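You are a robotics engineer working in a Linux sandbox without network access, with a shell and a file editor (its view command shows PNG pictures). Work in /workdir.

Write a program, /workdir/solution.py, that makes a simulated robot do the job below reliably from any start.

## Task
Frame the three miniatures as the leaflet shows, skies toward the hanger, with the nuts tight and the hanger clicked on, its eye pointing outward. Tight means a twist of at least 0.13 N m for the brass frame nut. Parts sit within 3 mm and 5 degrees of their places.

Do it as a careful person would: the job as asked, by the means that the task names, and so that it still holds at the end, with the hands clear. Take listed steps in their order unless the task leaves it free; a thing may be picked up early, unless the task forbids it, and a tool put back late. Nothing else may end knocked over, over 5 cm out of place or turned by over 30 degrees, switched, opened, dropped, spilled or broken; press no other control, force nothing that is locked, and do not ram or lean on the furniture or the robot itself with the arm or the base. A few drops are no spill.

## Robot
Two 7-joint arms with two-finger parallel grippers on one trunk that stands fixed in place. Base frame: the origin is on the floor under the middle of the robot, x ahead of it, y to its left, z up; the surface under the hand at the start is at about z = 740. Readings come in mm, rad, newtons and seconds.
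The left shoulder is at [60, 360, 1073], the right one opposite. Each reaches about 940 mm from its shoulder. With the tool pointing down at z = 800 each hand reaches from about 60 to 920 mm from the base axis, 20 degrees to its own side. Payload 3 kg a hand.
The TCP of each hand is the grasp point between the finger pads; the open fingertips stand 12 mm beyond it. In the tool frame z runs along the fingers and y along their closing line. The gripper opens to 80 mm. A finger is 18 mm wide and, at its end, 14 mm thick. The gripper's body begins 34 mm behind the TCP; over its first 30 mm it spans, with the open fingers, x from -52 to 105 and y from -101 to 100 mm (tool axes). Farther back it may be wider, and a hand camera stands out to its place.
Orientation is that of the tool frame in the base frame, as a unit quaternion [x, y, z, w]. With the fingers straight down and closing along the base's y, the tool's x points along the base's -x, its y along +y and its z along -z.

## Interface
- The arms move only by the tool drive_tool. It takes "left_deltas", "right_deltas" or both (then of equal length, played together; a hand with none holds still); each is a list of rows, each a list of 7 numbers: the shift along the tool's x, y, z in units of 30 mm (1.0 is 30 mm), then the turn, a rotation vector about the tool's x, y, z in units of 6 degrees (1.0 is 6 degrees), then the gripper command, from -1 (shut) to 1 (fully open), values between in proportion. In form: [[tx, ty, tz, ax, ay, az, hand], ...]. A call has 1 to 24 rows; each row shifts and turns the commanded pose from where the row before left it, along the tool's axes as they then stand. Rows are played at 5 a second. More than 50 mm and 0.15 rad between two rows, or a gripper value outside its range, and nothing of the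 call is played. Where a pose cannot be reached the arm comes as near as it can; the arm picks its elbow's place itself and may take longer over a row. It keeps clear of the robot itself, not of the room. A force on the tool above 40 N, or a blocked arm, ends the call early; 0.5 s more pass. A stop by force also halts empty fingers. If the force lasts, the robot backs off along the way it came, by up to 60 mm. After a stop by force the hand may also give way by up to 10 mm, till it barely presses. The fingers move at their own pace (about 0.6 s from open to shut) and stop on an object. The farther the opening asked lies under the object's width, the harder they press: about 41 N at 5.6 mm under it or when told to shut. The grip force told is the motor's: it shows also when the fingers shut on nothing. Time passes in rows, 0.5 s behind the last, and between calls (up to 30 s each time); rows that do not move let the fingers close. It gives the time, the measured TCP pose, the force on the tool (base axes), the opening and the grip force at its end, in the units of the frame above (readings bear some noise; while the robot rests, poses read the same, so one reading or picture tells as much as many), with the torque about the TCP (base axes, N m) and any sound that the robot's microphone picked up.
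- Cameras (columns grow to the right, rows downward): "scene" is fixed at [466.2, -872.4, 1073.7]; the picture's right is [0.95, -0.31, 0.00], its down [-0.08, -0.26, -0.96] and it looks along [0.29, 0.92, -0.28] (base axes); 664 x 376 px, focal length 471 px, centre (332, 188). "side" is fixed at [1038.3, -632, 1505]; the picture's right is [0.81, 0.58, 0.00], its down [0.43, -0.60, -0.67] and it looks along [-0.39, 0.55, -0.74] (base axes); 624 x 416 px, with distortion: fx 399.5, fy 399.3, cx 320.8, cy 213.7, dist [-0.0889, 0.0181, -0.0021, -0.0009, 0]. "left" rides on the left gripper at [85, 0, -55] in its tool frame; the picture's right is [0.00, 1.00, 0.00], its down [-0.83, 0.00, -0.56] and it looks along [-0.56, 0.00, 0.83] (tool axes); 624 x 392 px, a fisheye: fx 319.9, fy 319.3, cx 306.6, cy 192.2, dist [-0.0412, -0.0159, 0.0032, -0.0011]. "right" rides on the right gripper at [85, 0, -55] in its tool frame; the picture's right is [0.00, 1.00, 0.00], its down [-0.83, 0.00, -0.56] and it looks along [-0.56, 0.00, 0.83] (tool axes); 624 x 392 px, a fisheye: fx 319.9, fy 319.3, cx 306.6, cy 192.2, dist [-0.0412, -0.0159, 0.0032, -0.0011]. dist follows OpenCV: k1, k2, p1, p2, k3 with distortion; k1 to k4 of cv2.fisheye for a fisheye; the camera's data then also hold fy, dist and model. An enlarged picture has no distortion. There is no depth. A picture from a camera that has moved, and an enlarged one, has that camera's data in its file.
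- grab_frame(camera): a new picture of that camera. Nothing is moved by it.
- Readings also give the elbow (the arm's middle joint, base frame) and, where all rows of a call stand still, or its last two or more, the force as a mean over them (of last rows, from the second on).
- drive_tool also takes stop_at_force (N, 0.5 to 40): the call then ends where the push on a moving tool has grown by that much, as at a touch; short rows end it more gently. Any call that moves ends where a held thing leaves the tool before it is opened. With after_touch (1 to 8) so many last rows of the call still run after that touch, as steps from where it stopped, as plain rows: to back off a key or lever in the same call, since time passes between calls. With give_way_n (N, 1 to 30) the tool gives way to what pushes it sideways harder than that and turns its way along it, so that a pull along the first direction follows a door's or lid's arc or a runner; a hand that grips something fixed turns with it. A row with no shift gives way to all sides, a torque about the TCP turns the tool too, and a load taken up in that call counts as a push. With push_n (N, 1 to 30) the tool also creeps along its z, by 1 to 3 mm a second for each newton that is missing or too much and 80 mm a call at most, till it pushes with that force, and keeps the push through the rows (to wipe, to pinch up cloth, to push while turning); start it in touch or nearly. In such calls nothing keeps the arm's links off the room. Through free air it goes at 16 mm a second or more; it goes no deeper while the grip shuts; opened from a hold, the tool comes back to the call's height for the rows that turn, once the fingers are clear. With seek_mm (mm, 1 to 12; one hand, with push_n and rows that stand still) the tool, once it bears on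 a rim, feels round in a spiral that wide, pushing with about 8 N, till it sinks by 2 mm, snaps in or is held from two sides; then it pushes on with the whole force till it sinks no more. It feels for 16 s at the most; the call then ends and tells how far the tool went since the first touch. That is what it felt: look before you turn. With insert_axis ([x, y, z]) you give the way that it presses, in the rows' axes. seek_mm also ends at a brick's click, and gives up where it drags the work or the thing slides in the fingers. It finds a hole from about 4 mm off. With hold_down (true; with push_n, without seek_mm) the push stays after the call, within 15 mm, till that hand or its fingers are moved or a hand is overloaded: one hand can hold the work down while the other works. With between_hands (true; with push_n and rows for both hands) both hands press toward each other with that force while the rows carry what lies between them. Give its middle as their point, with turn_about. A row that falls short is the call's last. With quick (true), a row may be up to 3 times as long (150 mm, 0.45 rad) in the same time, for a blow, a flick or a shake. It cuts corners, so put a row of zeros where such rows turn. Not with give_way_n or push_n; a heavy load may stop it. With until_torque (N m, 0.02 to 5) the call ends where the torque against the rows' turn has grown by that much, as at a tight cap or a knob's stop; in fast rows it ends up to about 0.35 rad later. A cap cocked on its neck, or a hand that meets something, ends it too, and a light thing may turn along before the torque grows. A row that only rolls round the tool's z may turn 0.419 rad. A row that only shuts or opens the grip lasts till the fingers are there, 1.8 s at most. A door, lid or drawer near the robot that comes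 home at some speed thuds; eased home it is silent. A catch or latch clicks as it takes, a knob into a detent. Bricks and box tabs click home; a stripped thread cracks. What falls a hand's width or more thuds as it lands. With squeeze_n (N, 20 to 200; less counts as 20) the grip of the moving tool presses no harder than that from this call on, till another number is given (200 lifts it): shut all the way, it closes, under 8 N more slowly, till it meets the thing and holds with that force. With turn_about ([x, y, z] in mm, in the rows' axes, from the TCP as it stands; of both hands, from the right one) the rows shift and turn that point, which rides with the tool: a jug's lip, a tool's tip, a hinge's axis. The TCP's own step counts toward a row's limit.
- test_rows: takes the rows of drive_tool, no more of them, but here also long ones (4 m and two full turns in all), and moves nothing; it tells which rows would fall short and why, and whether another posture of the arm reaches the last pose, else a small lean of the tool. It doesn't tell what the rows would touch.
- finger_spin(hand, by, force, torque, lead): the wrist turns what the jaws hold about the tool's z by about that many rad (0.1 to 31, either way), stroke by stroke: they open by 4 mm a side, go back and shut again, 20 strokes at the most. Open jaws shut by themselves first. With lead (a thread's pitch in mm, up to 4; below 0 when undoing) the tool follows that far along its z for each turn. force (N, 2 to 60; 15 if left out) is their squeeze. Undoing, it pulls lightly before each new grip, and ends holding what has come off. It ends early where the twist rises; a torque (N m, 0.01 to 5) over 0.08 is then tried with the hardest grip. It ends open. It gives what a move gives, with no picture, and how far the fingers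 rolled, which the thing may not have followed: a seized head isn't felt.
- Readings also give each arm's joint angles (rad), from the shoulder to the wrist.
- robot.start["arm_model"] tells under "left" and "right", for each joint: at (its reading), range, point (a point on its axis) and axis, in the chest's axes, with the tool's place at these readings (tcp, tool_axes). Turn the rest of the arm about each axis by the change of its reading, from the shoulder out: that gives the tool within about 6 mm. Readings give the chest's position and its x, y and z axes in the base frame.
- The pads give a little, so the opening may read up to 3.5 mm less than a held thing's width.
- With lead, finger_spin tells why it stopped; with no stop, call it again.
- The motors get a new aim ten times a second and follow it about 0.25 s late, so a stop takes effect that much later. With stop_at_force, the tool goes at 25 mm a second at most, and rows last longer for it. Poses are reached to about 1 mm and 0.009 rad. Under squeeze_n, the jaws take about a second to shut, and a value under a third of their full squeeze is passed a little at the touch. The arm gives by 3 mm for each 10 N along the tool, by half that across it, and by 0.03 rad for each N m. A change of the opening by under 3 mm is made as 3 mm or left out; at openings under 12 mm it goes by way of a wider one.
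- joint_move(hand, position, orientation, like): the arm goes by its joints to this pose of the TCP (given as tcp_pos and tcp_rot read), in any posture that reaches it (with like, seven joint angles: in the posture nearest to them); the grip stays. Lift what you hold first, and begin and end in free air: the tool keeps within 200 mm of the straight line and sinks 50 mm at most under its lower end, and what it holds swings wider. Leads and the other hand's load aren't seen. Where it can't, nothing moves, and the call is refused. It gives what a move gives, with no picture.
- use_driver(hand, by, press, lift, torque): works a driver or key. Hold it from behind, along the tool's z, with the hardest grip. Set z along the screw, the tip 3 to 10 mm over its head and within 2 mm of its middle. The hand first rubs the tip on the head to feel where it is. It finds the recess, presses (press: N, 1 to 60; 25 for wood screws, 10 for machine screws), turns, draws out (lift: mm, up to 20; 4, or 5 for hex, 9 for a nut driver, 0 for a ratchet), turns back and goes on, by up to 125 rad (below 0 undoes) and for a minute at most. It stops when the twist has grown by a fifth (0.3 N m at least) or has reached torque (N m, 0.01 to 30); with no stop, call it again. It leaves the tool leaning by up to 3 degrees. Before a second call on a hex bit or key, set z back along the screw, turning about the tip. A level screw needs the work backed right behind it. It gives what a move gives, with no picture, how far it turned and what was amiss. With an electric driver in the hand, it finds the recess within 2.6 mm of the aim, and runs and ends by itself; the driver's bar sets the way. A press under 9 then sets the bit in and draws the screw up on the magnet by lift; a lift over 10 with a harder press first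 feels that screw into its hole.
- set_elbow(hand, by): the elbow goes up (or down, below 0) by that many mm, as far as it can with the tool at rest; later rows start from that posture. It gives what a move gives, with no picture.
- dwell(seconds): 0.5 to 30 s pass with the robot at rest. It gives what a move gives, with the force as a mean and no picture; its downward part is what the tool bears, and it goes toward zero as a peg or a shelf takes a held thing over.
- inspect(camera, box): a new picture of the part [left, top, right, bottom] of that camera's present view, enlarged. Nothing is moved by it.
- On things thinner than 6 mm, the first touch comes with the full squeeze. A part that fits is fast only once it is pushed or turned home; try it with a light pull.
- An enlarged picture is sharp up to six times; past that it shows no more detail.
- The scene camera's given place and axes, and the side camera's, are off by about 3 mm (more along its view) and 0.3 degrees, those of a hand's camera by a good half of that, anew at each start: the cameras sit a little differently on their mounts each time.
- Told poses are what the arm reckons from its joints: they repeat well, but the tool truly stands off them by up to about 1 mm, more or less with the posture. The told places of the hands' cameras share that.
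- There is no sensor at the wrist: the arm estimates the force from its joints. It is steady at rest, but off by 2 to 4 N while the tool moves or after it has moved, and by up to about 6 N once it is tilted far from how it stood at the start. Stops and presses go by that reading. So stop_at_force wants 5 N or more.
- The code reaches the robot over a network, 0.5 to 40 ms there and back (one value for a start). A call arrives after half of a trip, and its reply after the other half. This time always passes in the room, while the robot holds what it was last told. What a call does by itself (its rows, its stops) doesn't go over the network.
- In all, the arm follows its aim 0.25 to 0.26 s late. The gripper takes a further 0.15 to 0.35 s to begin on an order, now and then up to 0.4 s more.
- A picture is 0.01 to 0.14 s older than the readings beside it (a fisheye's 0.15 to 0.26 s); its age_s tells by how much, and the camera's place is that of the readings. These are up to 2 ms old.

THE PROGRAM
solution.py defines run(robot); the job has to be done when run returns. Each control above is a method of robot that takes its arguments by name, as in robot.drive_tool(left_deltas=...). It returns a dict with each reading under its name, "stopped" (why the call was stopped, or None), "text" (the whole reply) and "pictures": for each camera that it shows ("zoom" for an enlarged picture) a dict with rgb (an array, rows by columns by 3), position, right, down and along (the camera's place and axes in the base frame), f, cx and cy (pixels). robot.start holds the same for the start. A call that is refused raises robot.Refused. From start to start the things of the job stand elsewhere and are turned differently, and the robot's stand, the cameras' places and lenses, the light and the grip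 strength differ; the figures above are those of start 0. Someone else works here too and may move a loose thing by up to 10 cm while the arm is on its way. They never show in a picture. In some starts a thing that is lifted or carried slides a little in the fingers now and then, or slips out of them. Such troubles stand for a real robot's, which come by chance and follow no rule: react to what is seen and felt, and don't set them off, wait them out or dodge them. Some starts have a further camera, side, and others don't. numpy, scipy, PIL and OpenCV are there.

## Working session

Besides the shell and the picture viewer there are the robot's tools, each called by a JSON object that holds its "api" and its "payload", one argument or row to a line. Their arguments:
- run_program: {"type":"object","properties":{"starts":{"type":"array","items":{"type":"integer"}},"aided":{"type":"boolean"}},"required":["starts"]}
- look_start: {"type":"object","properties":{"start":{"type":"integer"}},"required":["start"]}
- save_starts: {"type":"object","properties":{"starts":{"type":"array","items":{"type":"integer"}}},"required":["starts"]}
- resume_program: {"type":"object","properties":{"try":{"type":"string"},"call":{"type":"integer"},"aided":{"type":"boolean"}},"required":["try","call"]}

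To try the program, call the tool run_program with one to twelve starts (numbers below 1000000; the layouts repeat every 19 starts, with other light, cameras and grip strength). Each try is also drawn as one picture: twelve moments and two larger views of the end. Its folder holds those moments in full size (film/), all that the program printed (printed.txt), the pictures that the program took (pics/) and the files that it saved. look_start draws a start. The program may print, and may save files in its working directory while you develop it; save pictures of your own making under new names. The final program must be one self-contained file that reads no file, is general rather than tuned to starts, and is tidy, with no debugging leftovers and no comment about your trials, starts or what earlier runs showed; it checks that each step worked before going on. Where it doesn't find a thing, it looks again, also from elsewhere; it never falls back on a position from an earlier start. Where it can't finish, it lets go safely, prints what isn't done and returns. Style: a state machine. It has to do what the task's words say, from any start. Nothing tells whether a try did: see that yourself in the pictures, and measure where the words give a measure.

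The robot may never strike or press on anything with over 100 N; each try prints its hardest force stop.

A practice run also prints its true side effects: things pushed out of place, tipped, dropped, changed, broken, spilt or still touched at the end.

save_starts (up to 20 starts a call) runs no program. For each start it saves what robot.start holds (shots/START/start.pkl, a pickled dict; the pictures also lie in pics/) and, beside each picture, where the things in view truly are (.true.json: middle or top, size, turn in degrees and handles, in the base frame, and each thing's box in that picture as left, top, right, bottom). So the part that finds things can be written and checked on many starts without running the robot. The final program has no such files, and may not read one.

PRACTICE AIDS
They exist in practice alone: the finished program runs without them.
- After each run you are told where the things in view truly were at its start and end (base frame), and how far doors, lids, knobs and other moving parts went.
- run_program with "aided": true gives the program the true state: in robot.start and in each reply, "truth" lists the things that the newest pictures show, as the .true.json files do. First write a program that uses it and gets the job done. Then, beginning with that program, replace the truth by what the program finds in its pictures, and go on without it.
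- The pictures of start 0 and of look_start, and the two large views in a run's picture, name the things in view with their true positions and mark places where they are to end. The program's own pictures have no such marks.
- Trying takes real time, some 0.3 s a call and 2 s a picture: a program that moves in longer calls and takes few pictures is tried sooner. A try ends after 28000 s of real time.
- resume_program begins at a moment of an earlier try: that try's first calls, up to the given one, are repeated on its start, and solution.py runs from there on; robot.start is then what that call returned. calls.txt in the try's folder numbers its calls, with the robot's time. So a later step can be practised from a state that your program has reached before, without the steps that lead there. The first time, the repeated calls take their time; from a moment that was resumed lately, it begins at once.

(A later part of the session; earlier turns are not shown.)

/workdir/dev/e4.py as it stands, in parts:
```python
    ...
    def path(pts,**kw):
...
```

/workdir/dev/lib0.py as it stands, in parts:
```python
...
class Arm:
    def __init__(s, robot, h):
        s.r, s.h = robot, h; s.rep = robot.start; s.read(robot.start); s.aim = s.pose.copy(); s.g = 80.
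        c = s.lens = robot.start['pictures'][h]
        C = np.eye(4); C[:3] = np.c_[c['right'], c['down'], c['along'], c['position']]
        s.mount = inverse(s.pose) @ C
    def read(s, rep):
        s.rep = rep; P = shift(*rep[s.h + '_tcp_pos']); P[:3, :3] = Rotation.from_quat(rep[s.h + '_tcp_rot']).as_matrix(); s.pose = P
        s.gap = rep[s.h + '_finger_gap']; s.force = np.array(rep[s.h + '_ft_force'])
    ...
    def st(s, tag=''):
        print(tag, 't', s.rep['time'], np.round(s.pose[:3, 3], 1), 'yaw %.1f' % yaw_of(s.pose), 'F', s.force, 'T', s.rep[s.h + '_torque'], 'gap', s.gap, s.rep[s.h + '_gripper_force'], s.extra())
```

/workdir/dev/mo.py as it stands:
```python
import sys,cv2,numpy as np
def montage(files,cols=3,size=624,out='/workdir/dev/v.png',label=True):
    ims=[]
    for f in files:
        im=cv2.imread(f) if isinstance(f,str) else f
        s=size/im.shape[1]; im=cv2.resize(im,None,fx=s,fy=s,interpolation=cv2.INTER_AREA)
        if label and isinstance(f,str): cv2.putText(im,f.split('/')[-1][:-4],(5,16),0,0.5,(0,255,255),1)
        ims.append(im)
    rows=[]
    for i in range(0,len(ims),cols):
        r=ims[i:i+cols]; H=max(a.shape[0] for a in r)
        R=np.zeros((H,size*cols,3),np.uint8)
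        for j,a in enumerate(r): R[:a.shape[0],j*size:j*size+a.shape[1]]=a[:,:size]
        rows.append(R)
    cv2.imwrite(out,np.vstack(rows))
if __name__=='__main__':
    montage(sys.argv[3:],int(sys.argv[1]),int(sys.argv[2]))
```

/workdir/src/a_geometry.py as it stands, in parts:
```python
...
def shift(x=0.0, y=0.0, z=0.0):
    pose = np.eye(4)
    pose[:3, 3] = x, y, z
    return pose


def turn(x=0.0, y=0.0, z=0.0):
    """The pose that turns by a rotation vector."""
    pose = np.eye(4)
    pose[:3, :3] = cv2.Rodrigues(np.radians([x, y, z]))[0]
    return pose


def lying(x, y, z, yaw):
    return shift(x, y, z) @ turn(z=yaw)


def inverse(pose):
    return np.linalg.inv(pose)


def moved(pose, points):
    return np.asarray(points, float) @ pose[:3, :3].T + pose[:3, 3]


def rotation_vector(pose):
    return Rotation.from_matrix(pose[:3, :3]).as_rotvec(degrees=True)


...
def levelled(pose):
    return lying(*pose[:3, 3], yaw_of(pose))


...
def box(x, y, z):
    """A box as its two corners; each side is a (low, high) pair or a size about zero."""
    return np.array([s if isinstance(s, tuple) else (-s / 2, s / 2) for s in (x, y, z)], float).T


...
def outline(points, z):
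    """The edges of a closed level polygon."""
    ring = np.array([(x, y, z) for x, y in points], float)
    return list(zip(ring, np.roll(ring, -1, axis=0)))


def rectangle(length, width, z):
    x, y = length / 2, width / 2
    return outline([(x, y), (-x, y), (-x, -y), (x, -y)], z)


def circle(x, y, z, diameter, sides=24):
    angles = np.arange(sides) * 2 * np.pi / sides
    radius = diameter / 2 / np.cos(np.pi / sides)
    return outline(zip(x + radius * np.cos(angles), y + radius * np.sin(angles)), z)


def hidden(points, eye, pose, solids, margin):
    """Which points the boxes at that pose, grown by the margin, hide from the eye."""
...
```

View /workdir/dev/v.png

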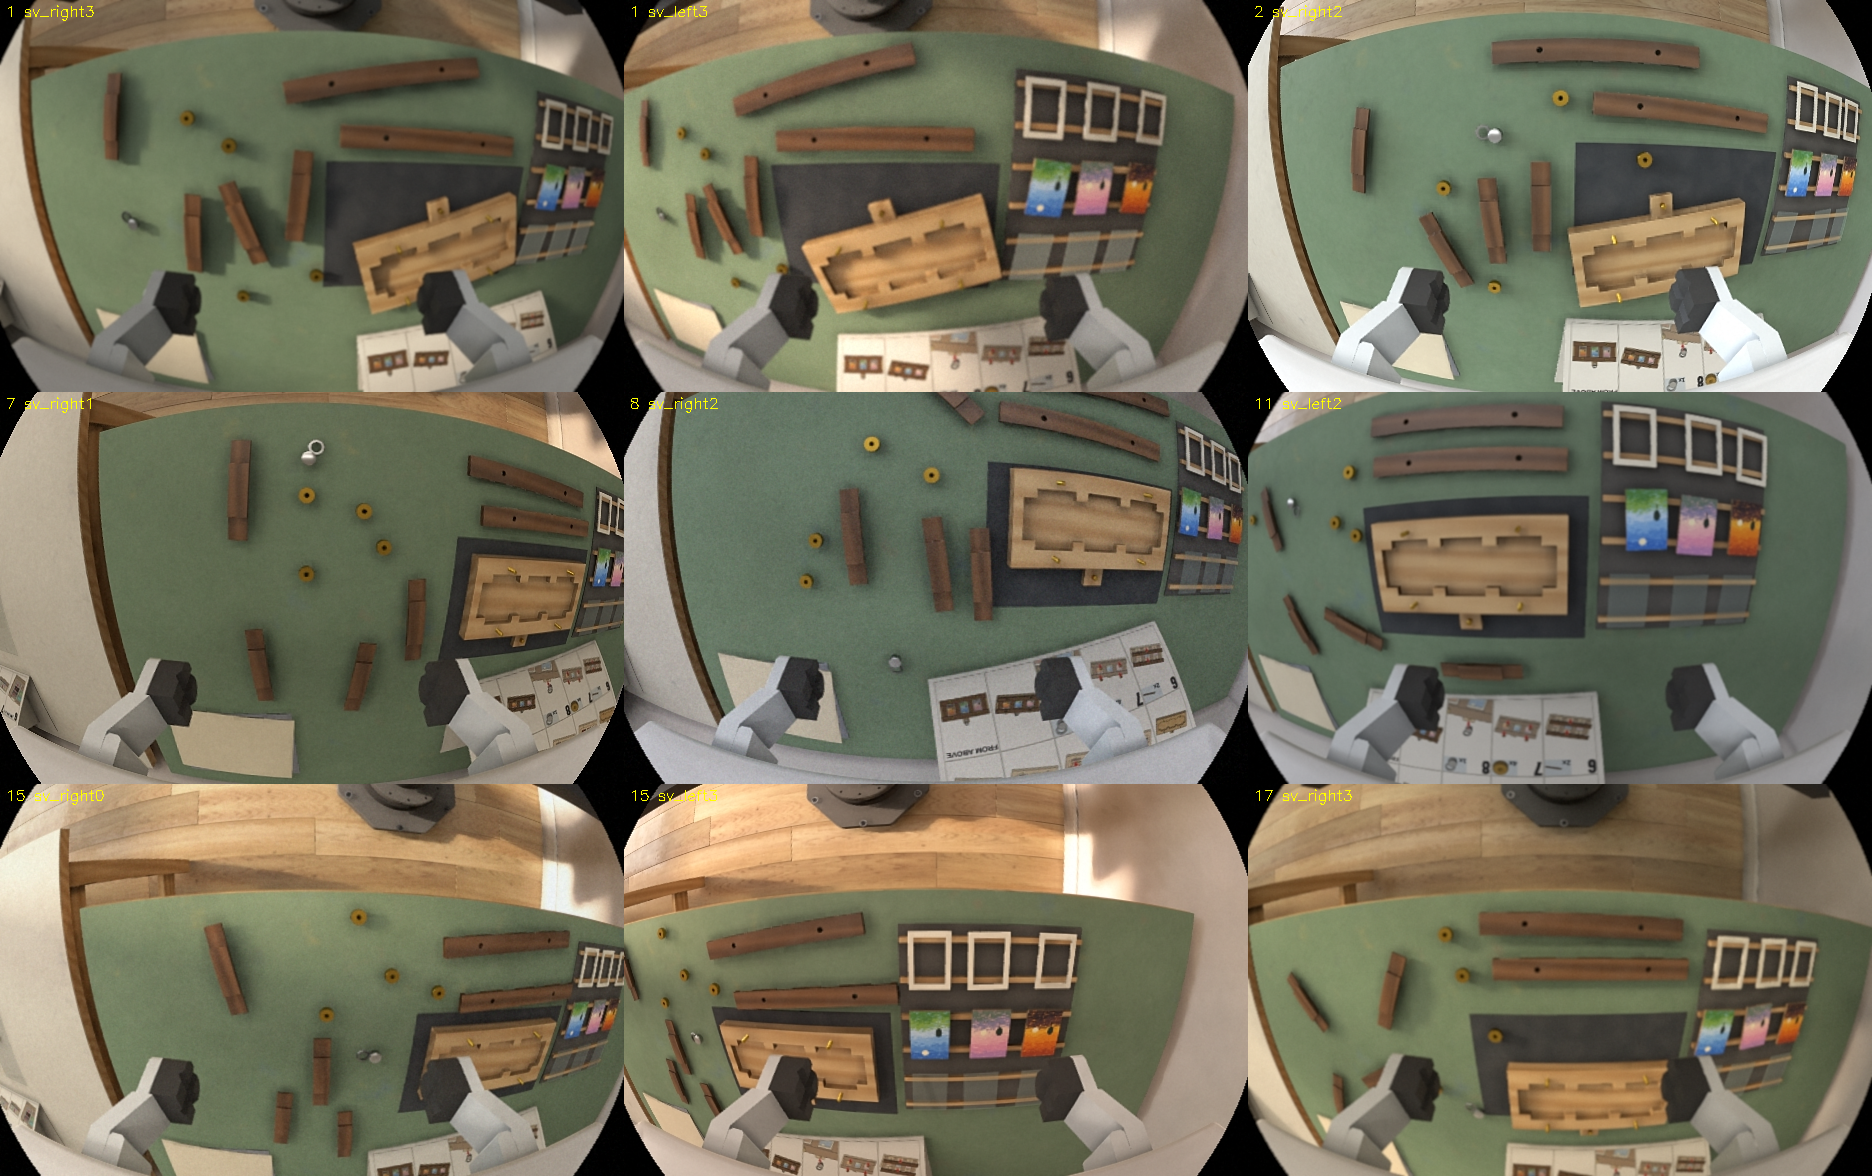

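```bash
cd /workdir && cat > src/c_fitting.py <<'E'
# ------------------------------------------------------------------ pictures

def fisheye_pixels(rays, lens):
    """Where rays, given in the camera's axes, fall in a fisheye picture."""
    sideways = np.hypot(rays[..., 0], rays[..., 1]) + 1e-9
    angle = np.arctan2(sideways, rays[..., 2])
    radius = angle * np.polyval([*lens["dist"][::-1], 1.0], np.minimum(angle, 1.2) ** 2)
    flat = rays[..., :2] * (radius / sideways)[..., None]
    return flat * (lens["f"], lens["fy"]) + (lens["cx"], lens["cy"])


def camera_pose(picture):
    pose = np.eye(4)
    pose[:3] = np.c_[picture["right"], picture["down"], picture["along"], picture["position"]]
    return pose


def sample(image, pixels):
    """The image's values at a two-dimensional array of pixel positions."""
    return cv2.remap(image, pixels.astype(np.float32), None, cv2.INTER_LINEAR,
                     borderMode=cv2.BORDER_REPLICATE)


class View:
    """A picture with its camera, and the things known to stand in its way as (pose, boxes)."""

    def __init__(self, picture, pose, blockers=()):
        self.picture, self.pose, self.blockers = picture, pose, list(blockers)
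        self.eye = pose[:3, 3]
        self.image = cv2.GaussianBlur(picture["rgb"].astype(np.float32), (0, 0), 0.8)
        self.size = np.array(self.image.shape[1::-1])
        self.slopes = [cv2.Sobel(self.image, -1, *order, scale=1 / 8) for order in ((1, 0), (0, 1))]

    def project(self, points):
        rays, lens = moved(inverse(self.pose), points), self.picture
        if lens.get("model") == "fisheye":
            return fisheye_pixels(rays, lens) - 0.5
        flat = rays[..., :2] / np.maximum(rays[..., 2:], 1e-3)
        return flat * lens["f"] + (lens["cx"] - 0.5, lens["cy"] - 0.5)

    def pixels_per_mm(self, point):
        return self.picture["f"] / np.linalg.norm(point - self.eye)

    def shows(self, points):
        pixels = self.project(points)
        seen = ((pixels > 3) & (pixels < self.size - 4)).all(axis=1)
        rays = points - self.eye
        seen &= rays @ self.pose[:3, 2] > 0.55 * np.linalg.norm(rays, axis=1)
        for pose, solids in self.blockers:
            seen[seen] = ~hidden(points[seen], self.eye, pose, solids, 0.0)
        return seen


# ------------------------------------------------------------------ fitting edges

@dataclass
class Fit:
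    pose: np.ndarray
    support: float      # the share of the visible edges that the picture bears out
    spread: np.ndarray  # how uncertain the shift (mm) and the turn (degrees) remain


def nudge(step):
    return shift(*step[:3]) @ turn(*step[3:])


def visible_edges(view, shape, pose):
    points = moved(pose, shape.points)
    return view.shows(points) & ~hidden(points, view.eye, pose, shape.solids, -0.02)


def edge_geometry(view, shape, pose, chosen):
    """Pixels and normals of edge points, and how the pixels move with a nudge of the pose."""
    points = shape.points[chosen]
    pixels = view.project(moved(pose, points))
    along = view.project(moved(pose, points + 0.1 * shape.tangents[chosen])) - pixels
    normals = along[:, ::-1] * (1, -1) / (np.linalg.norm(along, axis=1, keepdims=True) + 1e-9)
    motion = [(view.project(moved(pose @ nudge(step), points)) - pixels) * 100 for step in np.eye(6) / 100]
    return pixels, normals, np.stack(motion, axis=-1)


def edge_offsets(view, pixels, normals, reach):
    """How far along each normal the likeliest edge lies, and how sure that edge is (0 to 1)."""
    steps = np.arange(-reach - 1, reach + 1.1, 0.5)
    line = pixels[:, None] + steps[:, None] * normals[:, None]
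    slope = 0
    for aside in (-3, -1, 1, 3):
        at = line + aside * (normals[:, None, ::-1] * (1, -1))
        slope = slope + sum(sample(view.slopes[k], at) * normals[:, k, None, None] for k in (0, 1)) / 4
    strength = np.linalg.norm(slope, axis=2)
    before, peak, after = strength[:, :-2], strength[:, 1:-1], strength[:, 2:]
    merit = np.sqrt(peak) * np.exp(-0.5 * (steps[1:-1] / reach) ** 2) * ((peak >= before) & (peak > after))
    rows, best = np.arange(len(pixels)), merit.argmax(axis=1)
    before, peak, after = before[rows, best], peak[rows, best], after[rows, best]
    between = 0.25 * (after - before) / np.maximum(2 * peak - before - after, 1e-6)
    sure = np.clip((peak - 0.6) / 1.2, 0, 1) * (merit[rows, best] > 0)
    return steps[best + 1] + np.clip(between, -0.5, 0.5), sure


def search_pose(view, shape, pose, spans):
    """The pose, within the spans of a nudge, whose edges lie best on those of the picture."""
    chosen = np.flatnonzero(visible_edges(view, shape, pose))
    if len(chosen) < 8:
        return pose
    pixels, normals, motion = edge_geometry(view, shape, pose, chosen[::1 + len(chosen) // 200])
    travel = np.sqrt((motion ** 2).sum(axis=1).mean(axis=0)) * spans
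    pitch = 1.5
    while np.prod(2 * np.round(travel / pitch) + 1) > 8000:
        pitch *= 1.15
    counts = np.round(travel / pitch).astype(int)
    axes = [np.arange(-n, n + 1) * span / max(n, 1) for n, span in zip(counts, spans)]
    steps = np.stack(np.meshgrid(*axes, indexing="ij"), axis=-1).reshape(-1, 6)
    at = pixels + np.einsum("pkj,sj->spk", motion, steps)
    slope = sum(sample(cv2.GaussianBlur(view.slopes[k], (0, 0), pitch / 2), at) * normals[:, k, None]
                for k in (0, 1))
    strength = np.linalg.norm(slope, axis=2)
    score = (strength / (strength + 2.5)).mean(axis=1)
    remoteness = ((steps / np.maximum(spans, 1e-6)) ** 2).sum(axis=1)
    return pose @ nudge(steps[np.argmax(score - 0.01 * remoteness)])


def fit_pose(view, shape, pose, freedom, reach=5.0):
    """Pull the shape's edges onto those of the picture; freedom is how far each of the six
    coordinates of a nudge is expected to be off."""
    stiffness = np.diag(1 / np.maximum(freedom, 1e-3) ** 2)
    step = np.zeros(6)
    for within in (reach, reach, 0.6 * reach, 2.0, 2.0):
        now = pose @ nudge(step)
        chosen = visible_edges(view, shape, now)
        if chosen.sum() < 8:
            return Fit(pose, 0.0, np.array(freedom, float))
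        pixels, normals, motion = edge_geometry(view, shape, now, chosen)
        offsets, sure = edge_offsets(view, pixels, normals, within)
        effect = np.einsum("pk,pkj->pj", normals, motion)
        change = np.zeros(6)
        for tolerance in np.linspace(1.5 * within, 0.6 * within, 5):
            misses = offsets - effect @ change
            weights = sure * np.clip(1 - (misses / tolerance) ** 2, 0, 1) ** 2
            information = effect.T @ (effect * weights[:, None]) + stiffness
            change = np.linalg.solve(information, effect.T @ (weights * offsets) - stiffness @ step)
        step = step + change
    support = np.mean(sure * (np.abs(offsets - effect @ change) < 0.9))
    return Fit(pose @ nudge(step), float(support), np.sqrt(np.diag(np.linalg.inv(information))))


E
cat > dev/shape0.py <<'E'
class Shape:
    def __init__(self, solids, edges, spacing=3.0, counts=None):
        self.solids = solids
        points, tangents, ids = [], [], []
        self.counts=[]
        for i,(a, b) in enumerate(edges):
            a, b = np.array(a, float), np.array(b, float)
            length = np.linalg.norm(b - a)
            count = counts[i] if counts else max(1, int(length / spacing))
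            self.counts.append(count)
            for share in (np.arange(count) + 1) / (count + 1):
                points.append(a + share * (b - a)); tangents.append((b - a) / length); ids.append(i)
        self.points, self.tangents, self.ids = np.array(points), np.array(tangents), np.array(ids)
E
cat > dev/w.py <<'E'
import sys,pickle,glob,time; sys.path.insert(0,'/workdir/dev')
for f in ('src/a_geometry.py','dev/shape0.py','src/c_fitting.py'): exec(open('/workdir/'+f).read())
from mo import montage
np.set_printoptions(precision=2,suppress=True,linewidth=170)
def L(f): return pickle.load(open('/workdir/runs/'+f+'.pkl','rb'))
S10=[0,1,2,4,7,8,11,12,15,17]
def draw(view,shape,pose,im=None,col=None):
    if im is None: im=view.picture['rgb'][...,::-1].copy()
    ch=visible_edges(view,shape,pose)
    if ch.sum()==0: return im
    px,n,_=edge_geometry(view,shape,pose,ch); o,s=edge_offsets(view,px,n,2.0)
    for p,oo,ss in zip(px,o,s): cv2.circle(im,tuple(np.round(p*16).astype(int)),16,col or ((0,255,0) if abs(oo)<0.9 and ss>0.5 else (0,0,255)),-1,cv2.LINE_AA,4)
    return im
def bundle(make,par,free,obs,iters=4,prior=1.0,reach=3.0,spacing=3.0):
    """obs: list of [view,pose,freedom]; refines par (dict) for keys in free"""
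    p0=dict(par)
    for it in range(iters):
        sh=Shape(*make(par),spacing=spacing); A=np.eye(len(free))/prior**2; b=-A@np.array([par[k]-p0[k] for k in free]); sup=[]
        D=[Shape(*make({**par,k:par[k]+0.01}),counts=sh.counts).points for k in free]
        for o in obs:
            v,pose,fr=o[:3]; f=fit_pose(v,sh,pose,fr,reach); sup.append(f.support)
            if len(o)>3: o[3]=f
            else: o.append(f)
            ch=visible_edges(v,sh,f.pose); px,n,m=edge_geometry(v,sh,f.pose,ch); off,s=edge_offsets(v,px,n,reach)
            Jp=np.einsum('pk,pkj->pj',n,m); Jg=np.stack([((v.project(moved(f.pose,d[ch]))-px)*n).sum(1)*100 for d in D],1)
            w=s*np.clip(1-(off/(reach*1.2 if it<iters-2 else reach*.7))**2,0,1)**2
            H=Jp.T@(Jp*w[:,None])+np.diag(1/np.maximum(fr,1e-3)**2); C=Jp.T@(Jg*w[:,None])
            A+=Jg.T@(Jg*w[:,None])-C.T@np.linalg.solve(H,C); b+=Jg.T@(w*off)
        d=np.linalg.solve(A,b)
        for k,x in zip(free,d): par[k]+=float(x)
    print({k:round(par[k],2) for k in free}); print('support',np.mean(sup).round(2),np.min(sup).round(2))
    return Shape(*make(par),spacing=spacing)
def fingers(gap,m=1.5):
    out=[box((-45,22+m),200,(-100,-33+m))]
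    for s in (-1,1):
        for (y0,y1),z,x in (((0,14.5),(-10,12),9),((9,22),(-14,-4),10),((14,29),(-40,-12),11)):
            ys=sorted([s*(gap/2+y0-m),s*(gap/2+y1+m)]); out.append(box(2*(x+m),tuple(ys),(z[0]-m,z[1]+m)))
    return out
E
cat > dev/g1.py <<'E'
from w import *
def make(p):
    T,Fl=p['top'],p['floor']; a,c,w,e=p['a'],p['c'],p['w'],p['e']
    half=[(c,-e)]
    for m in (-76,0,76): half+=[(c,m-w),(a,m-w),(a,m+w),(c,m+w)]
    half+=[(c,e)]
    ring=half+[(-x,-y) for x,y in half]
    edges=outline(ring,T)+rectangle(p['W'],p['L'],T)+rectangle(p['W0'],p['L0'],0)
    edges+=outline([(66,-p['tw']),(p['tl'],-p['tw']),(p['tl'],p['tw']),(66,p['tw'])],p['tz'])[:3]
    solids=[box(min(p['W'],p['W0']),min(p['L'],p['L0']),(0,T)),box((66,p['tl']),2*p['tw'],(0,p['tz']))]
    return solids,edges
par=dict(top=22.5,floor=11,a=40.7,c=28.7,w=28.7,e=123.5,W=132,L=274,W0=132,L0=274,tw=16,tl=96,tz=12)
obs=[];meta=[]
sh=Shape(*make(par))
for s in S10:
    fr=[t for t in L(f'006_start{s}/truth') if t['name']=='frame back'][0]
    F=lying(*fr['centre'][:2],742,fr['yaw']+90)@shift(-15)
    for h in ('left','right'):
        for y in (60,-20,-100):
            p=L(f'006_start{s}/cal_{h}{y}'); v=View(p,camera_pose(p),[(p['tool'],fingers(p['gap'],4))])
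            P=search_pose(v,sh,F,[6,6,0,0,0,1.5]); P=fit_pose(v,sh,P,[5,5,3,.5,.5,2]).pose
            obs.append([v,P,[5,5,5,2,2,2]]); meta.append((s,h,y,F))
sh=bundle(make,par,[k for k in par if k!='floor'],obs)
for o,m in list(zip(obs,meta))[:18]:
    D=inverse(m[3])@o[3].pose; print(m[:3],o[0].picture['f'],D[:3,3],rotation_vector(D),round(o[3].support,2),o[3].spread)
pickle.dump([(m,o[3].pose,o[3].spread,o[0].pose) for o,m in zip(obs,meta)],open('/workdir/dev/cal.pkl','wb'))
montage([draw(o[0],sh,o[3].pose) for o in obs[6:9]],3,624)
E
cd dev; time python3 g1.py
```

```text
{'top': 20.47, 'a': 40.57, 'c': 28.4, 'w': 28.66, 'e': 123.07, 'W': 131.8, 'L': 273.64, 'W0': 131.84, 'L0': 273.87, 'tw': 16.03, 'tl': 95.83, 'tz': 8.46}
support 0.76 0.45
(0, 'left', 60) 525.3 [ 1.04  1.09 -2.66] [-0.27  0.47 -0.19] 0.56 [0.07 0.07 0.16 0.1  0.12 0.03]
(0, 'left', -20) 533.9 [ 0.98 -0.14 -0.12] [1.3  0.76 0.34] 0.58 [0.11 0.08 0.18 0.13 0.12 0.05]
(0, 'left', -100) 584.2 [-1.87 -0.83 -0.15] [ 0.86  1.56 -0.18] 0.51 [0.06 0.05 0.18 0.1  0.19 0.02]
(0, 'right', 60) 523.9 [-0.63 -0.27  2.03] [0.11 0.01 0.07] 0.59 [0.07 0.07 0.15 0.1  0.11 0.03]
(0, 'right', -20) 535.1 [-0.87  0.34  2.44] [1.07 0.43 0.27] 0.7 [0.08 0.07 0.13 0.09 0.09 0.04]
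(0, 'right', -100) 585.8 [-0.98 -0.42  3.32] [-0.46 -0.26 -0.02] 0.56 [0.05 0.06 0.14 0.09 0.19 0.02]
(1, 'left', 60) 501.3 [1.25 1.78 4.5 ] [ 0.06  0.32 -0.34] 0.89 [0.04 0.05 0.09 0.06 0.12 0.02]
(1, 'left', -20) 528.8 [1.63 1.05 4.74] [-0.19  0.17 -0.18] 0.92 [0.03 0.04 0.07 0.05 0.09 0.02]
(1, 'left', -100) 575.0 [-0.18  1.51  2.44] [ 0.26  2.56 -0.23] 0.48 [0.06 0.05 0.15 0.09 0.15 0.03]
(1, 'right', 60) 648.4 [-1.42  1.54 -0.18] [0.94 0.2  0.19] 0.63 [0.04 0.08 0.16 0.08 0.15 0.03]
(1, 'right', -20) 449.8 [-0.73  0.59  2.13] [0.1  0.23 0.  ] 0.86 [0.05 0.06 0.09 0.06 0.08 0.03]
(1, 'right', -100) 589.6 [0.48 0.88 2.3 ] [ 0.35  0.44 -0.01] 0.89 [0.03 0.04 0.08 0.05 0.11 0.02]
(2, 'left', 60) 508.6 [ 1.38 -4.23 -2.48] [-1.06 -1.45  1.21] 0.64 [0.11 0.06 0.12 0.06 0.08 0.04]
(2, 'left', -20) 611.3 [-0.17 -2.18 -0.66] [-0.49 -1.32  1.06] 0.66 [0.13 0.05 0.14 0.07 0.07 0.05]
(2, 'left', -100) 549.4 [ 0.43  0.28 -1.47] [-0.1   0.31  0.7 ] 0.59 [0.07 0.05 0.17 0.1  0.11 0.03]
(2, 'right', 60) 550.3 [-2.76 -2.39  3.3 ] [ 0.89 -0.38  0.32] 0.71 [0.13 0.06 0.17 0.08 0.09 0.04]
(2, 'right', -20) 643.0 [ 2.12 -2.53  3.75] [ 0.04 -1.06  0.58] 0.76 [0.12 0.06 0.12 0.07 0.06 0.05]
(2, 'right', -100) 648.1 [ 0.55 -0.27 -0.33] [-0.11 -0.61  0.68] 0.67 [0.12 0.04 0.18 0.07 0.09 0.03]
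real	0m41.504s
user	0m31.249s
sys	0m13.015s
```

View /workdir/dev/v.png

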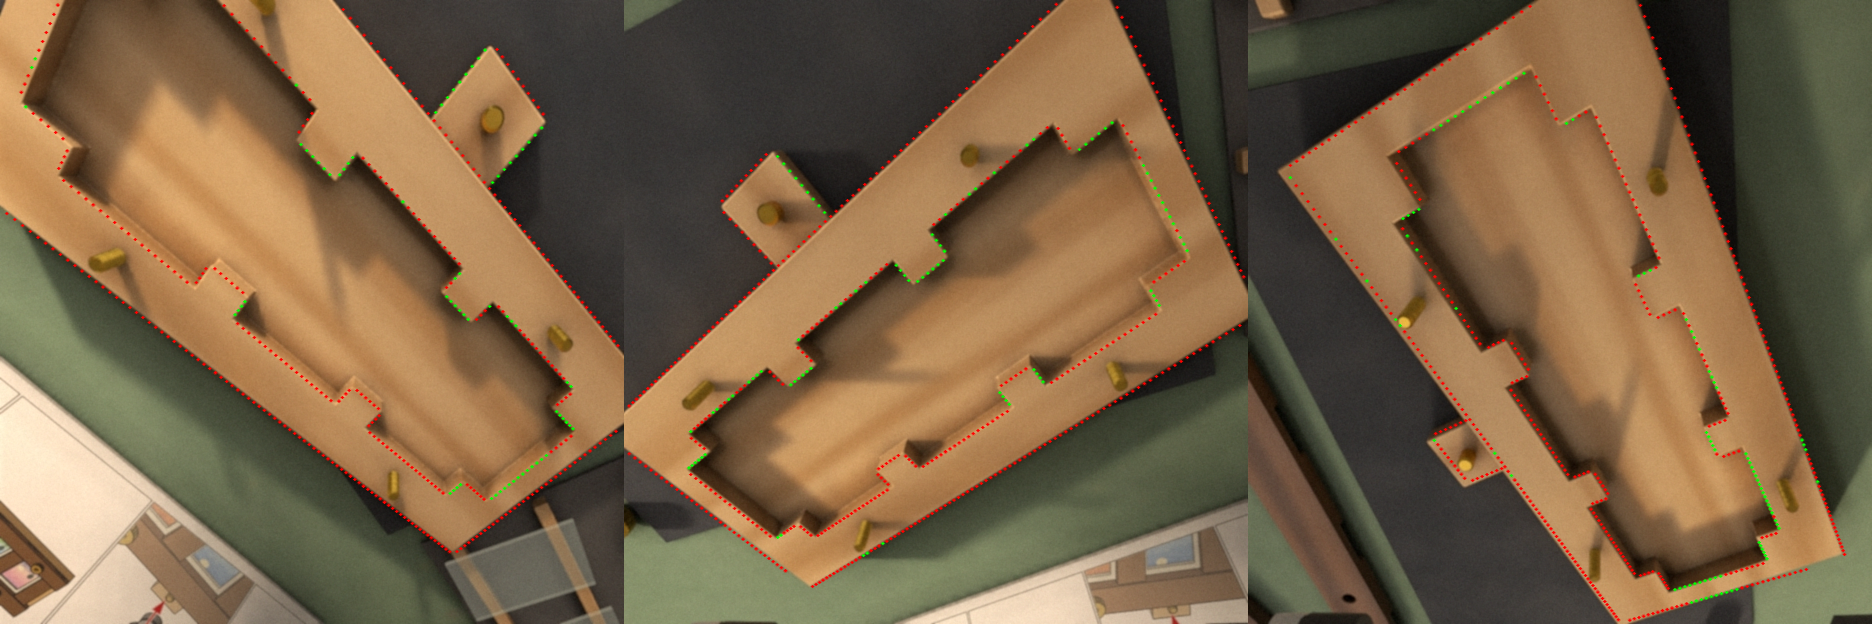

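```bash
cd /workdir/dev && cat > g2.py <<'E'
from w import *
def toolview(p):
    if 'tool' not in p:
        l=p['last']; P=shift(*l['right_tcp_pos']); P[:3,:3]=Rotation.from_quat(l['right_tcp_rot']).as_matrix(); p['tool']=P; p['gap']=l['right_finger_gap']
    return inverse(p['tool'])@camera_pose(p)
a,b=L('004_start0/fin_right_80_-1'),L('004_start0/fin_right_20_b')
def tri(*obs):
    A=np.zeros((3,3));r=np.zeros(3)
    for p,uv,s in obs:
        C=toolview(p); d=C[:3,:3]@[(uv[0]+.5-p['cx'])/p['f'],(uv[1]+.5-p['cy'])/p['f'],1]; d/=np.linalg.norm(d); o=C[:3,3]*[1,s,1]-[0,p['gap']/2,0]; d=d*[1,s,1]
        M=np.eye(3)-np.outer(d,d);A+=M;r+=M@o
    return np.linalg.solve(A,r)
for n,u,v in [('A',(388,130),(165,223)),('B',(316,256),(140,331)),('C',(381,350),(168,411)),('D',(459,347),(233,410)),('E',(264,258),(97,333)),('E2',(250,260),(85,334)),('F',(330,261),(154,334)),('G',(335,140),(126,229)),('H',(100,442),(20,490)),('I',(156,449),(66,496)),('J',(112,449),(27,496)),('K',(261,562),(110,594))]:
    print(n,tri((a,u,-1),(b,v,-1)))
montage([L(f'006_start{s}/fin{g}_{h}')['rgb'][...,::-1].copy() for s,g,h in [(1,80,'right'),(1,20,'left'),(2,20,'right'),(11,20,'left')]],4,470)
E
python3 g2.py
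```

```text
A [9.05 9.29 7.96]
B [ 9.55  9.43 -7.65]
C [-7.83  8.19 -7.91]
D [-8.19 -0.05 -7.51]
E [ 9.79 14.21 -8.03]
E2 [ 9.62 15.59 -8.08]
F [ 9.75  7.7  -8.22]
G [10.25 13.84  5.82]
H [ 12.56  16.55 -25.1 ]
I [ 11.69  12.45 -25.25]
J [ 11.37  16.17 -25.12]
K [ -8.91  11.43 -26.36]
```

View /workdir/dev/v.png

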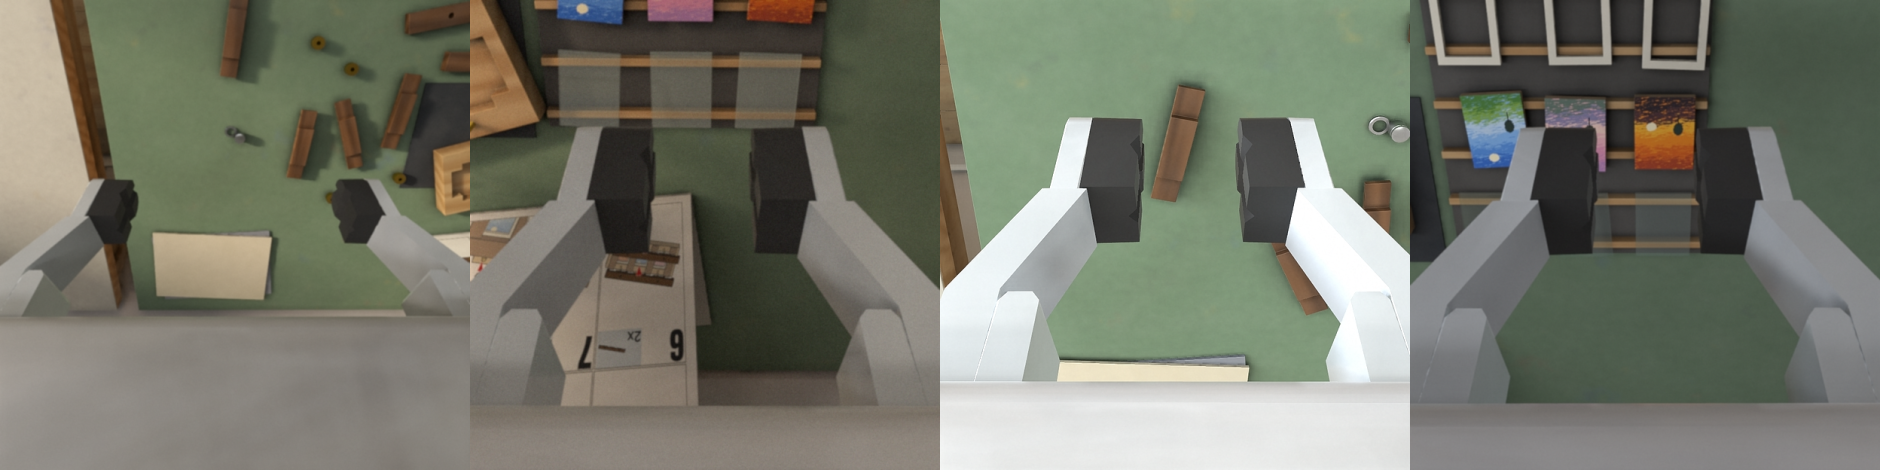

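```bash
cd /workdir/dev && cat > g3.py <<'E'
from w import *
def fing(p,gap):
    e=[((p['x0'],1.5,p['zt']),(p['x0'],12.5,p['zt'])),
       ((p['x1'],p['yA'],5),(p['x1'],p['yB'],-7)),
       ((p['x2'],p['yG'],4),(p['x2'],p['yE'],-7)),
       ((p['x3'],p['yF'],p['zF']),(p['x4'],p['yC'],p['zC'])),
       ((p['x5'],1,p['zD']),(p['x5'],7.5,p['zD'])),
       ((p['x6'],p['yE2'],-9),(p['x7'],p['yO'],-18)),
       ((p['x8'],p['yC2'],-9),(p['x9'],p['yI'],-18))]
    return [],[tuple((x,s*(gap/2+y),z) for x,y,z in seg) for seg in e for s in (-1,1)]
par=dict(x0=8.5,zt=8,x1=8.7,yA=9.3,yB=9.4,x2=8.9,yG=13.9,yE=14.2,x3=8,yF=7.8,zF=-8.1,x4=-8,yC=8.1,zC=-7.9,x5=-8.8,zD=-7.6,x6=8.9,yE2=16.2,x7=9.8,yO=22.8,x8=-8.9,yC2=8.9,x9=-9.8,yI=14.8)
obs=[]
for s in S10:
    for h in ('left','right'):
        vs=[]
        for g in (80,20):
            p=L(f'006_start{s}/fin{g}_{h}'); vs.append((View(p,p['mount']),p['gap']-0.1))
        sh=Shape(*fing(par,vs[0][1]),spacing=.7)
        P=search_pose(vs[0][0],sh,np.eye(4),[5,5,5,0,0,0]); P=fit_pose(vs[0][0],sh,P,[2,2,2,.2,.2,.2]).pose
        obs.append([s,h,vs,P])
free=[k for k in par if k not in('x3','x4')]; p0=dict(par)
for it,reach in enumerate([7,5,4,3,2,2]):
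    A=np.eye(len(free))*4; b=-A@np.array([par[k]-p0[k] for k in free]); keep=[]
    for o in obs:
        Jp,Jg,R,W=[],[],[],[]
        for v,g in o[2]:
            sh=Shape(*fing(par,g),spacing=.7); D=[Shape(*fing({**par,k:par[k]+0.01},g),counts=sh.counts).points for k in free]
            ch=visible_edges(v,sh,o[3]); px,n,m=edge_geometry(v,sh,o[3],ch); off,s=edge_offsets(v,px,n,reach)
            Jp.append(np.einsum('pk,pkj->pj',n,m)); Jg.append(np.stack([((v.project(moved(o[3],d[ch]))-px)*n).sum(1)*100 for d in D],1)); R.append(off); W.append(s*np.clip(1-(off/reach/1.1)**2,0,1)**2)
        Jp,Jg,R,W=map(np.concatenate,(Jp,Jg,R,W)); st=np.diag(1/np.array([2,2,2,.2,.2,.2])**2); cur=np.r_[o[3][:3,3],rotation_vector(o[3])]
        H=Jp.T@(Jp*W[:,None])+st; C=Jp.T@(Jg*W[:,None]); g_=Jp.T@(W*R)-st@cur
        A+=Jg.T@(Jg*W[:,None])-C.T@np.linalg.solve(H,C); b+=Jg.T@(W*R)-C.T@np.linalg.solve(H,g_); keep.append((H,C,g_))
    d=np.linalg.solve(A,b)
    for k,x in zip(free,d): par[k]+=float(x)
    for o,(H,C,g_) in zip(obs,keep): o[3]=o[3]@nudge(np.linalg.solve(H,g_-C@d))
print({k:round(v,2) for k,v in par.items()})
E=[]
for s,h,vs,P in obs:
    r=[fit_pose(v,Shape(*fing(par,g),spacing=.7),shift(*P[:3,3]),[2,2,2,.2,.2,.2],3) for v,g in vs]
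    E.append([np.r_[(inverse(P)@f.pose)[:3,3],rotation_vector(inverse(P)@f.pose)] for f in r])
    print(s,h,P[:3,3],rotation_vector(P),[round(f.support,2) for f in r])
print(np.std(E,0)); print(np.mean([o[3][:3,3] for o in obs],0),np.std([o[3][:3,3] for o in obs],0))
pickle.dump(({(s,h):P for s,h,vs,P in obs},par),open('fing.pkl','wb'))
E
time python3 g3.py
```

```text
{'x0': 8.24, 'zt': 8.64, 'x1': 8.77, 'yA': 9.51, 'yB': 9.51, 'x2': 8.81, 'yG': 14.39, 'yE': 14.46, 'x3': 8, 'yF': 8.11, 'zF': -7.27, 'x4': -8, 'yC': 8.1, 'zC': -7.25, 'x5': -8.41, 'zD': -7.07, 'x6': 9.08, 'yE2': 16.72, 'x7': 9.78, 'yO': 21.98, 'x8': -9.2, 'yC2': 9.06, 'x9': -10.01, 'yI': 14.28}
0 left [-2.19 -0.12  2.07] [ 0.18 -0.09  0.13] [0.97, 0.92]
0 right [ 0.68 -0.17 -1.12] [ 0.08  0.02 -0.  ] [0.99, 0.9]
1 left [ 0.07 -0.66  0.23] [ 0.08  0.04 -0.  ] [0.98, 0.91]
1 right [-2.04  0.51  3.4 ] [ 0.08  0.13 -0.13] [0.92, 0.98]
2 left [-1.42  0.56  3.09] [-0.07 -0.22 -0.26] [0.99, 0.9]
2 right [0.89 2.71 2.19] [-0.02  0.05 -0.22] [0.99, 0.92]
4 left [ 1.83 -0.32  0.62] [-0.06  0.1  -0.04] [0.92, 0.97]
4 right [-0.39  0.08  4.06] [ 0.05  0.18 -0.06] [1.0, 0.95]
7 left [ 0.18 -1.91  0.99] [-0.18 -0.2  -0.09] [0.95, 0.89]
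7 right [1.33 1.21 1.67] [-0.1   0.13 -0.04] [0.99, 0.91]
8 left [ 0.2  -1.15  4.29] [-0.11  0.11 -0.13] [0.99, 1.0]
8 right [1.41 2.58 4.04] [-0.15 -0.08 -0.15] [0.57, 0.41]
11 left [0.18 0.28 0.34] [ 0.1  -0.11  0.07] [0.94, 0.96]
11 right [ 0.41 -3.43  2.21] [ 0.01  0.05 -0.02] [0.99, 0.91]
12 left [-2.32  1.43  4.31] [ 0.05 -0.09 -0.13] [0.98, 0.92]
12 right [-3.23  0.5   3.09] [-0.01  0.12 -0.13] [0.99, 0.96]
15 left [-1.15 -1.29  1.51] [0.09 0.04 0.07] [0.98, 0.92]
15 right [0.1  1.08 0.28] [-0.08 -0.07 -0.15] [0.99, 0.91]
17 left [ 0.97 -0.97 -0.78] [-0.24 -0.21  0.12] [0.94, 0.94]
17 right [ 0.62 -0.7   0.74] [-0.21 -0.06  0.12] [0.96, 0.97]
[[0.06 0.04 0.03 0.06 0.07 0.09]
 [0.12 0.01 0.07 0.06 0.06 0.05]]
[-0.19  0.01  1.86] [1.37 1.41 1.65]
real	0m21.940s
user	0m15.854s
sys	0m7.379s
```

```bash
cd /workdir/dev && cat >> w.py <<'E'
FE=[((8.24,1.5,10.64),(8.24,12.5,10.64)),((8.77,9.51,7),(8.77,9.51,-5)),((8.81,14.39,6),(8.81,14.46,-5)),((8,8.1,-5.26),(-8,8.1,-5.26)),((-8.41,1,-5.07),(-8.41,7.5,-5.07)),((9.08,16.72,-7),(9.78,21.98,-16)),((-9.2,9.06,-7),(-10.01,14.28,-16))]
def fshape(gap): return Shape([],[tuple((x,s*(gap/2+y),z) for x,y,z in seg) for seg in FE for s in (-1,1)],spacing=.7)
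def calib(p):
    v=View(p,p['mount']); sh=fshape(p['gap']-.1)
    P=search_pose(v,sh,np.eye(4),[6,6,6,0,0,0]); P=search_pose(v,sh,P,[1,1,1,0,0,0]); f=fit_pose(v,sh,P,[2,2,2,.2,.2,.2],4)
    return inverse(p['mount'])@inverse(f.pose)@p['mount'],f
def cview(p,corr,extra=()): return View(p,camera_pose(p)@corr,[(p['tool'],fingers(p['gap'],1.0)),*extra])
E
cat > g4.py <<'E'
from w import *
C={}
for s in S10:
    for h in ('left','right'):
        C[s,h],f=calib(L(f'006_start{s}/fin80_{h}'))
        if f.support<.9 or s==8: print(s,h,f.pose[:3,3],f.support)
pickle.dump(C,open('corr.pkl','wb'))
exec(open('g1.py').read().split('obs=[]')[0])
par.update(top=22,tz=11)
obs=[];meta=[]
sh=Shape(*make(par))
for s in S10:
    fr=[t for t in L(f'006_start{s}/truth') if t['name']=='frame back'][0]
    F=lying(*fr['centre'][:2],742,fr['yaw']+90)@shift(-15)
    for h in ('left','right'):
        for y in (60,-20,-100):
            p=L(f'006_start{s}/cal_{h}{y}'); v=cview(p,C[s,h])
            P=search_pose(v,sh,F,[3,3,2,0,0,1]); P=fit_pose(v,sh,P,[5,5,3,.2,.2,2],4).pose
            obs.append([v,levelled(P),[5,5,5,.3,.3,2]]); meta.append((s,h,y,F))
sh=bundle(make,par,[k for k in par if k not in('floor','L0')],obs,iters=5,prior=3)
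for o,m in list(zip(obs,meta))[:18]:
    D=inverse(m[3])@o[3].pose; print(m[:3],D[:3,3],rotation_vector(D),round(o[3].support,2))
Z=np.array([o[3].pose[2,3] for o in obs]); print('z',Z.mean(),Z.std())
# tool-frame offset from the three yaws
off=[]
for i in range(0,len(obs),3):
    A=[];b=[]
    for o,m in zip(obs[i:i+3],meta[i:i+3]):
        A.append(np.c_[np.eye(2),o[0].picture['tool'][:2,:2]]); b.append((o[3].pose@shift(z=22))[:2,3])
    off.append(np.linalg.lstsq(np.vstack(A),np.concatenate(b),rcond=None)[0][2:])
print('tool offset',np.mean(off,0),np.std(off,0))
montage([draw(o[0],sh,o[3].pose) for o in obs[6:9]],3,500)
E
time python3 g4.py
```

```text
8 left [ 0.15 -1.13  2.28] 0.9858490566037735
8 right [-2.12  0.2   5.03] 0.9905660377358491
{'top': 20.31, 'a': 40.73, 'c': 28.6, 'w': 28.75, 'e': 123.34, 'W': 131.85, 'L': 274.02, 'W0': 132.1, 'tw': 15.99, 'tl': 95.91, 'tz': 8.2}
support 0.98 0.81
(0, 'left', 60) [-0.56 -0.7   1.02] [-0.03 -0.01 -0.15] 0.98
(0, 'left', -20) [-0.85 -0.04  1.26] [-0.03  0.07 -0.12] 0.97
(0, 'left', -100) [0.02 0.14 1.05] [ 0.04  0.09 -0.13] 0.99
(0, 'right', 60) [ 0.04 -0.6   1.57] [-0.12 -0.14  0.03] 0.99
(0, 'right', -20) [-0.31  0.1   0.61] [ 0.08 -0.04 -0.06] 0.99
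(0, 'right', -100) [-0.99  0.35  0.43] [ 0.03  0.17 -0.08] 1.0
(1, 'left', 60) [1.28 0.88 0.29] [-0.09  0.02 -0.39] 0.88
(1, 'left', -20) [0.5  1.11 0.56] [-0.14  0.01 -0.22] 0.92
(1, 'left', -100) [0.6  1.81 1.11] [-0.04  0.18 -0.29] 0.98
(1, 'right', 60) [-1.55 -0.44  1.53] [-0.2   0.22 -0.03] 0.96
(1, 'right', -20) [0.5  0.51 1.43] [-0.02 -0.06 -0.06] 0.81
(1, 'right', -100) [0.35 1.96 1.01] [ 0.2   0.17 -0.09] 0.91
(2, 'left', 60) [ 1.21 -1.51 -0.88] [-0.14 -0.22  0.65] 0.99
(2, 'left', -20) [ 0.23 -1.26 -0.11] [-0.12 -0.    0.68] 0.98
(2, 'left', -100) [ 0.42 -0.44  0.37] [ 0.06 -0.07  0.53] 0.95
(2, 'right', 60) [-1.39 -1.15  4.01] [0.06 0.38 0.65] 0.98
(2, 'right', -20) [-1.68 -0.91  2.7 ] [-0.14  0.26  0.6 ] 0.99
(2, 'right', -100) [-1.74 -1.69  2.43] [-0.    0.04  0.59] 0.97
z 742.936948975186 0.7124206580274803
tool offset [0.08 0.13] [0.42 0.61]
real	0m27.618s
user	0m23.093s
sys	0m6.368s
```

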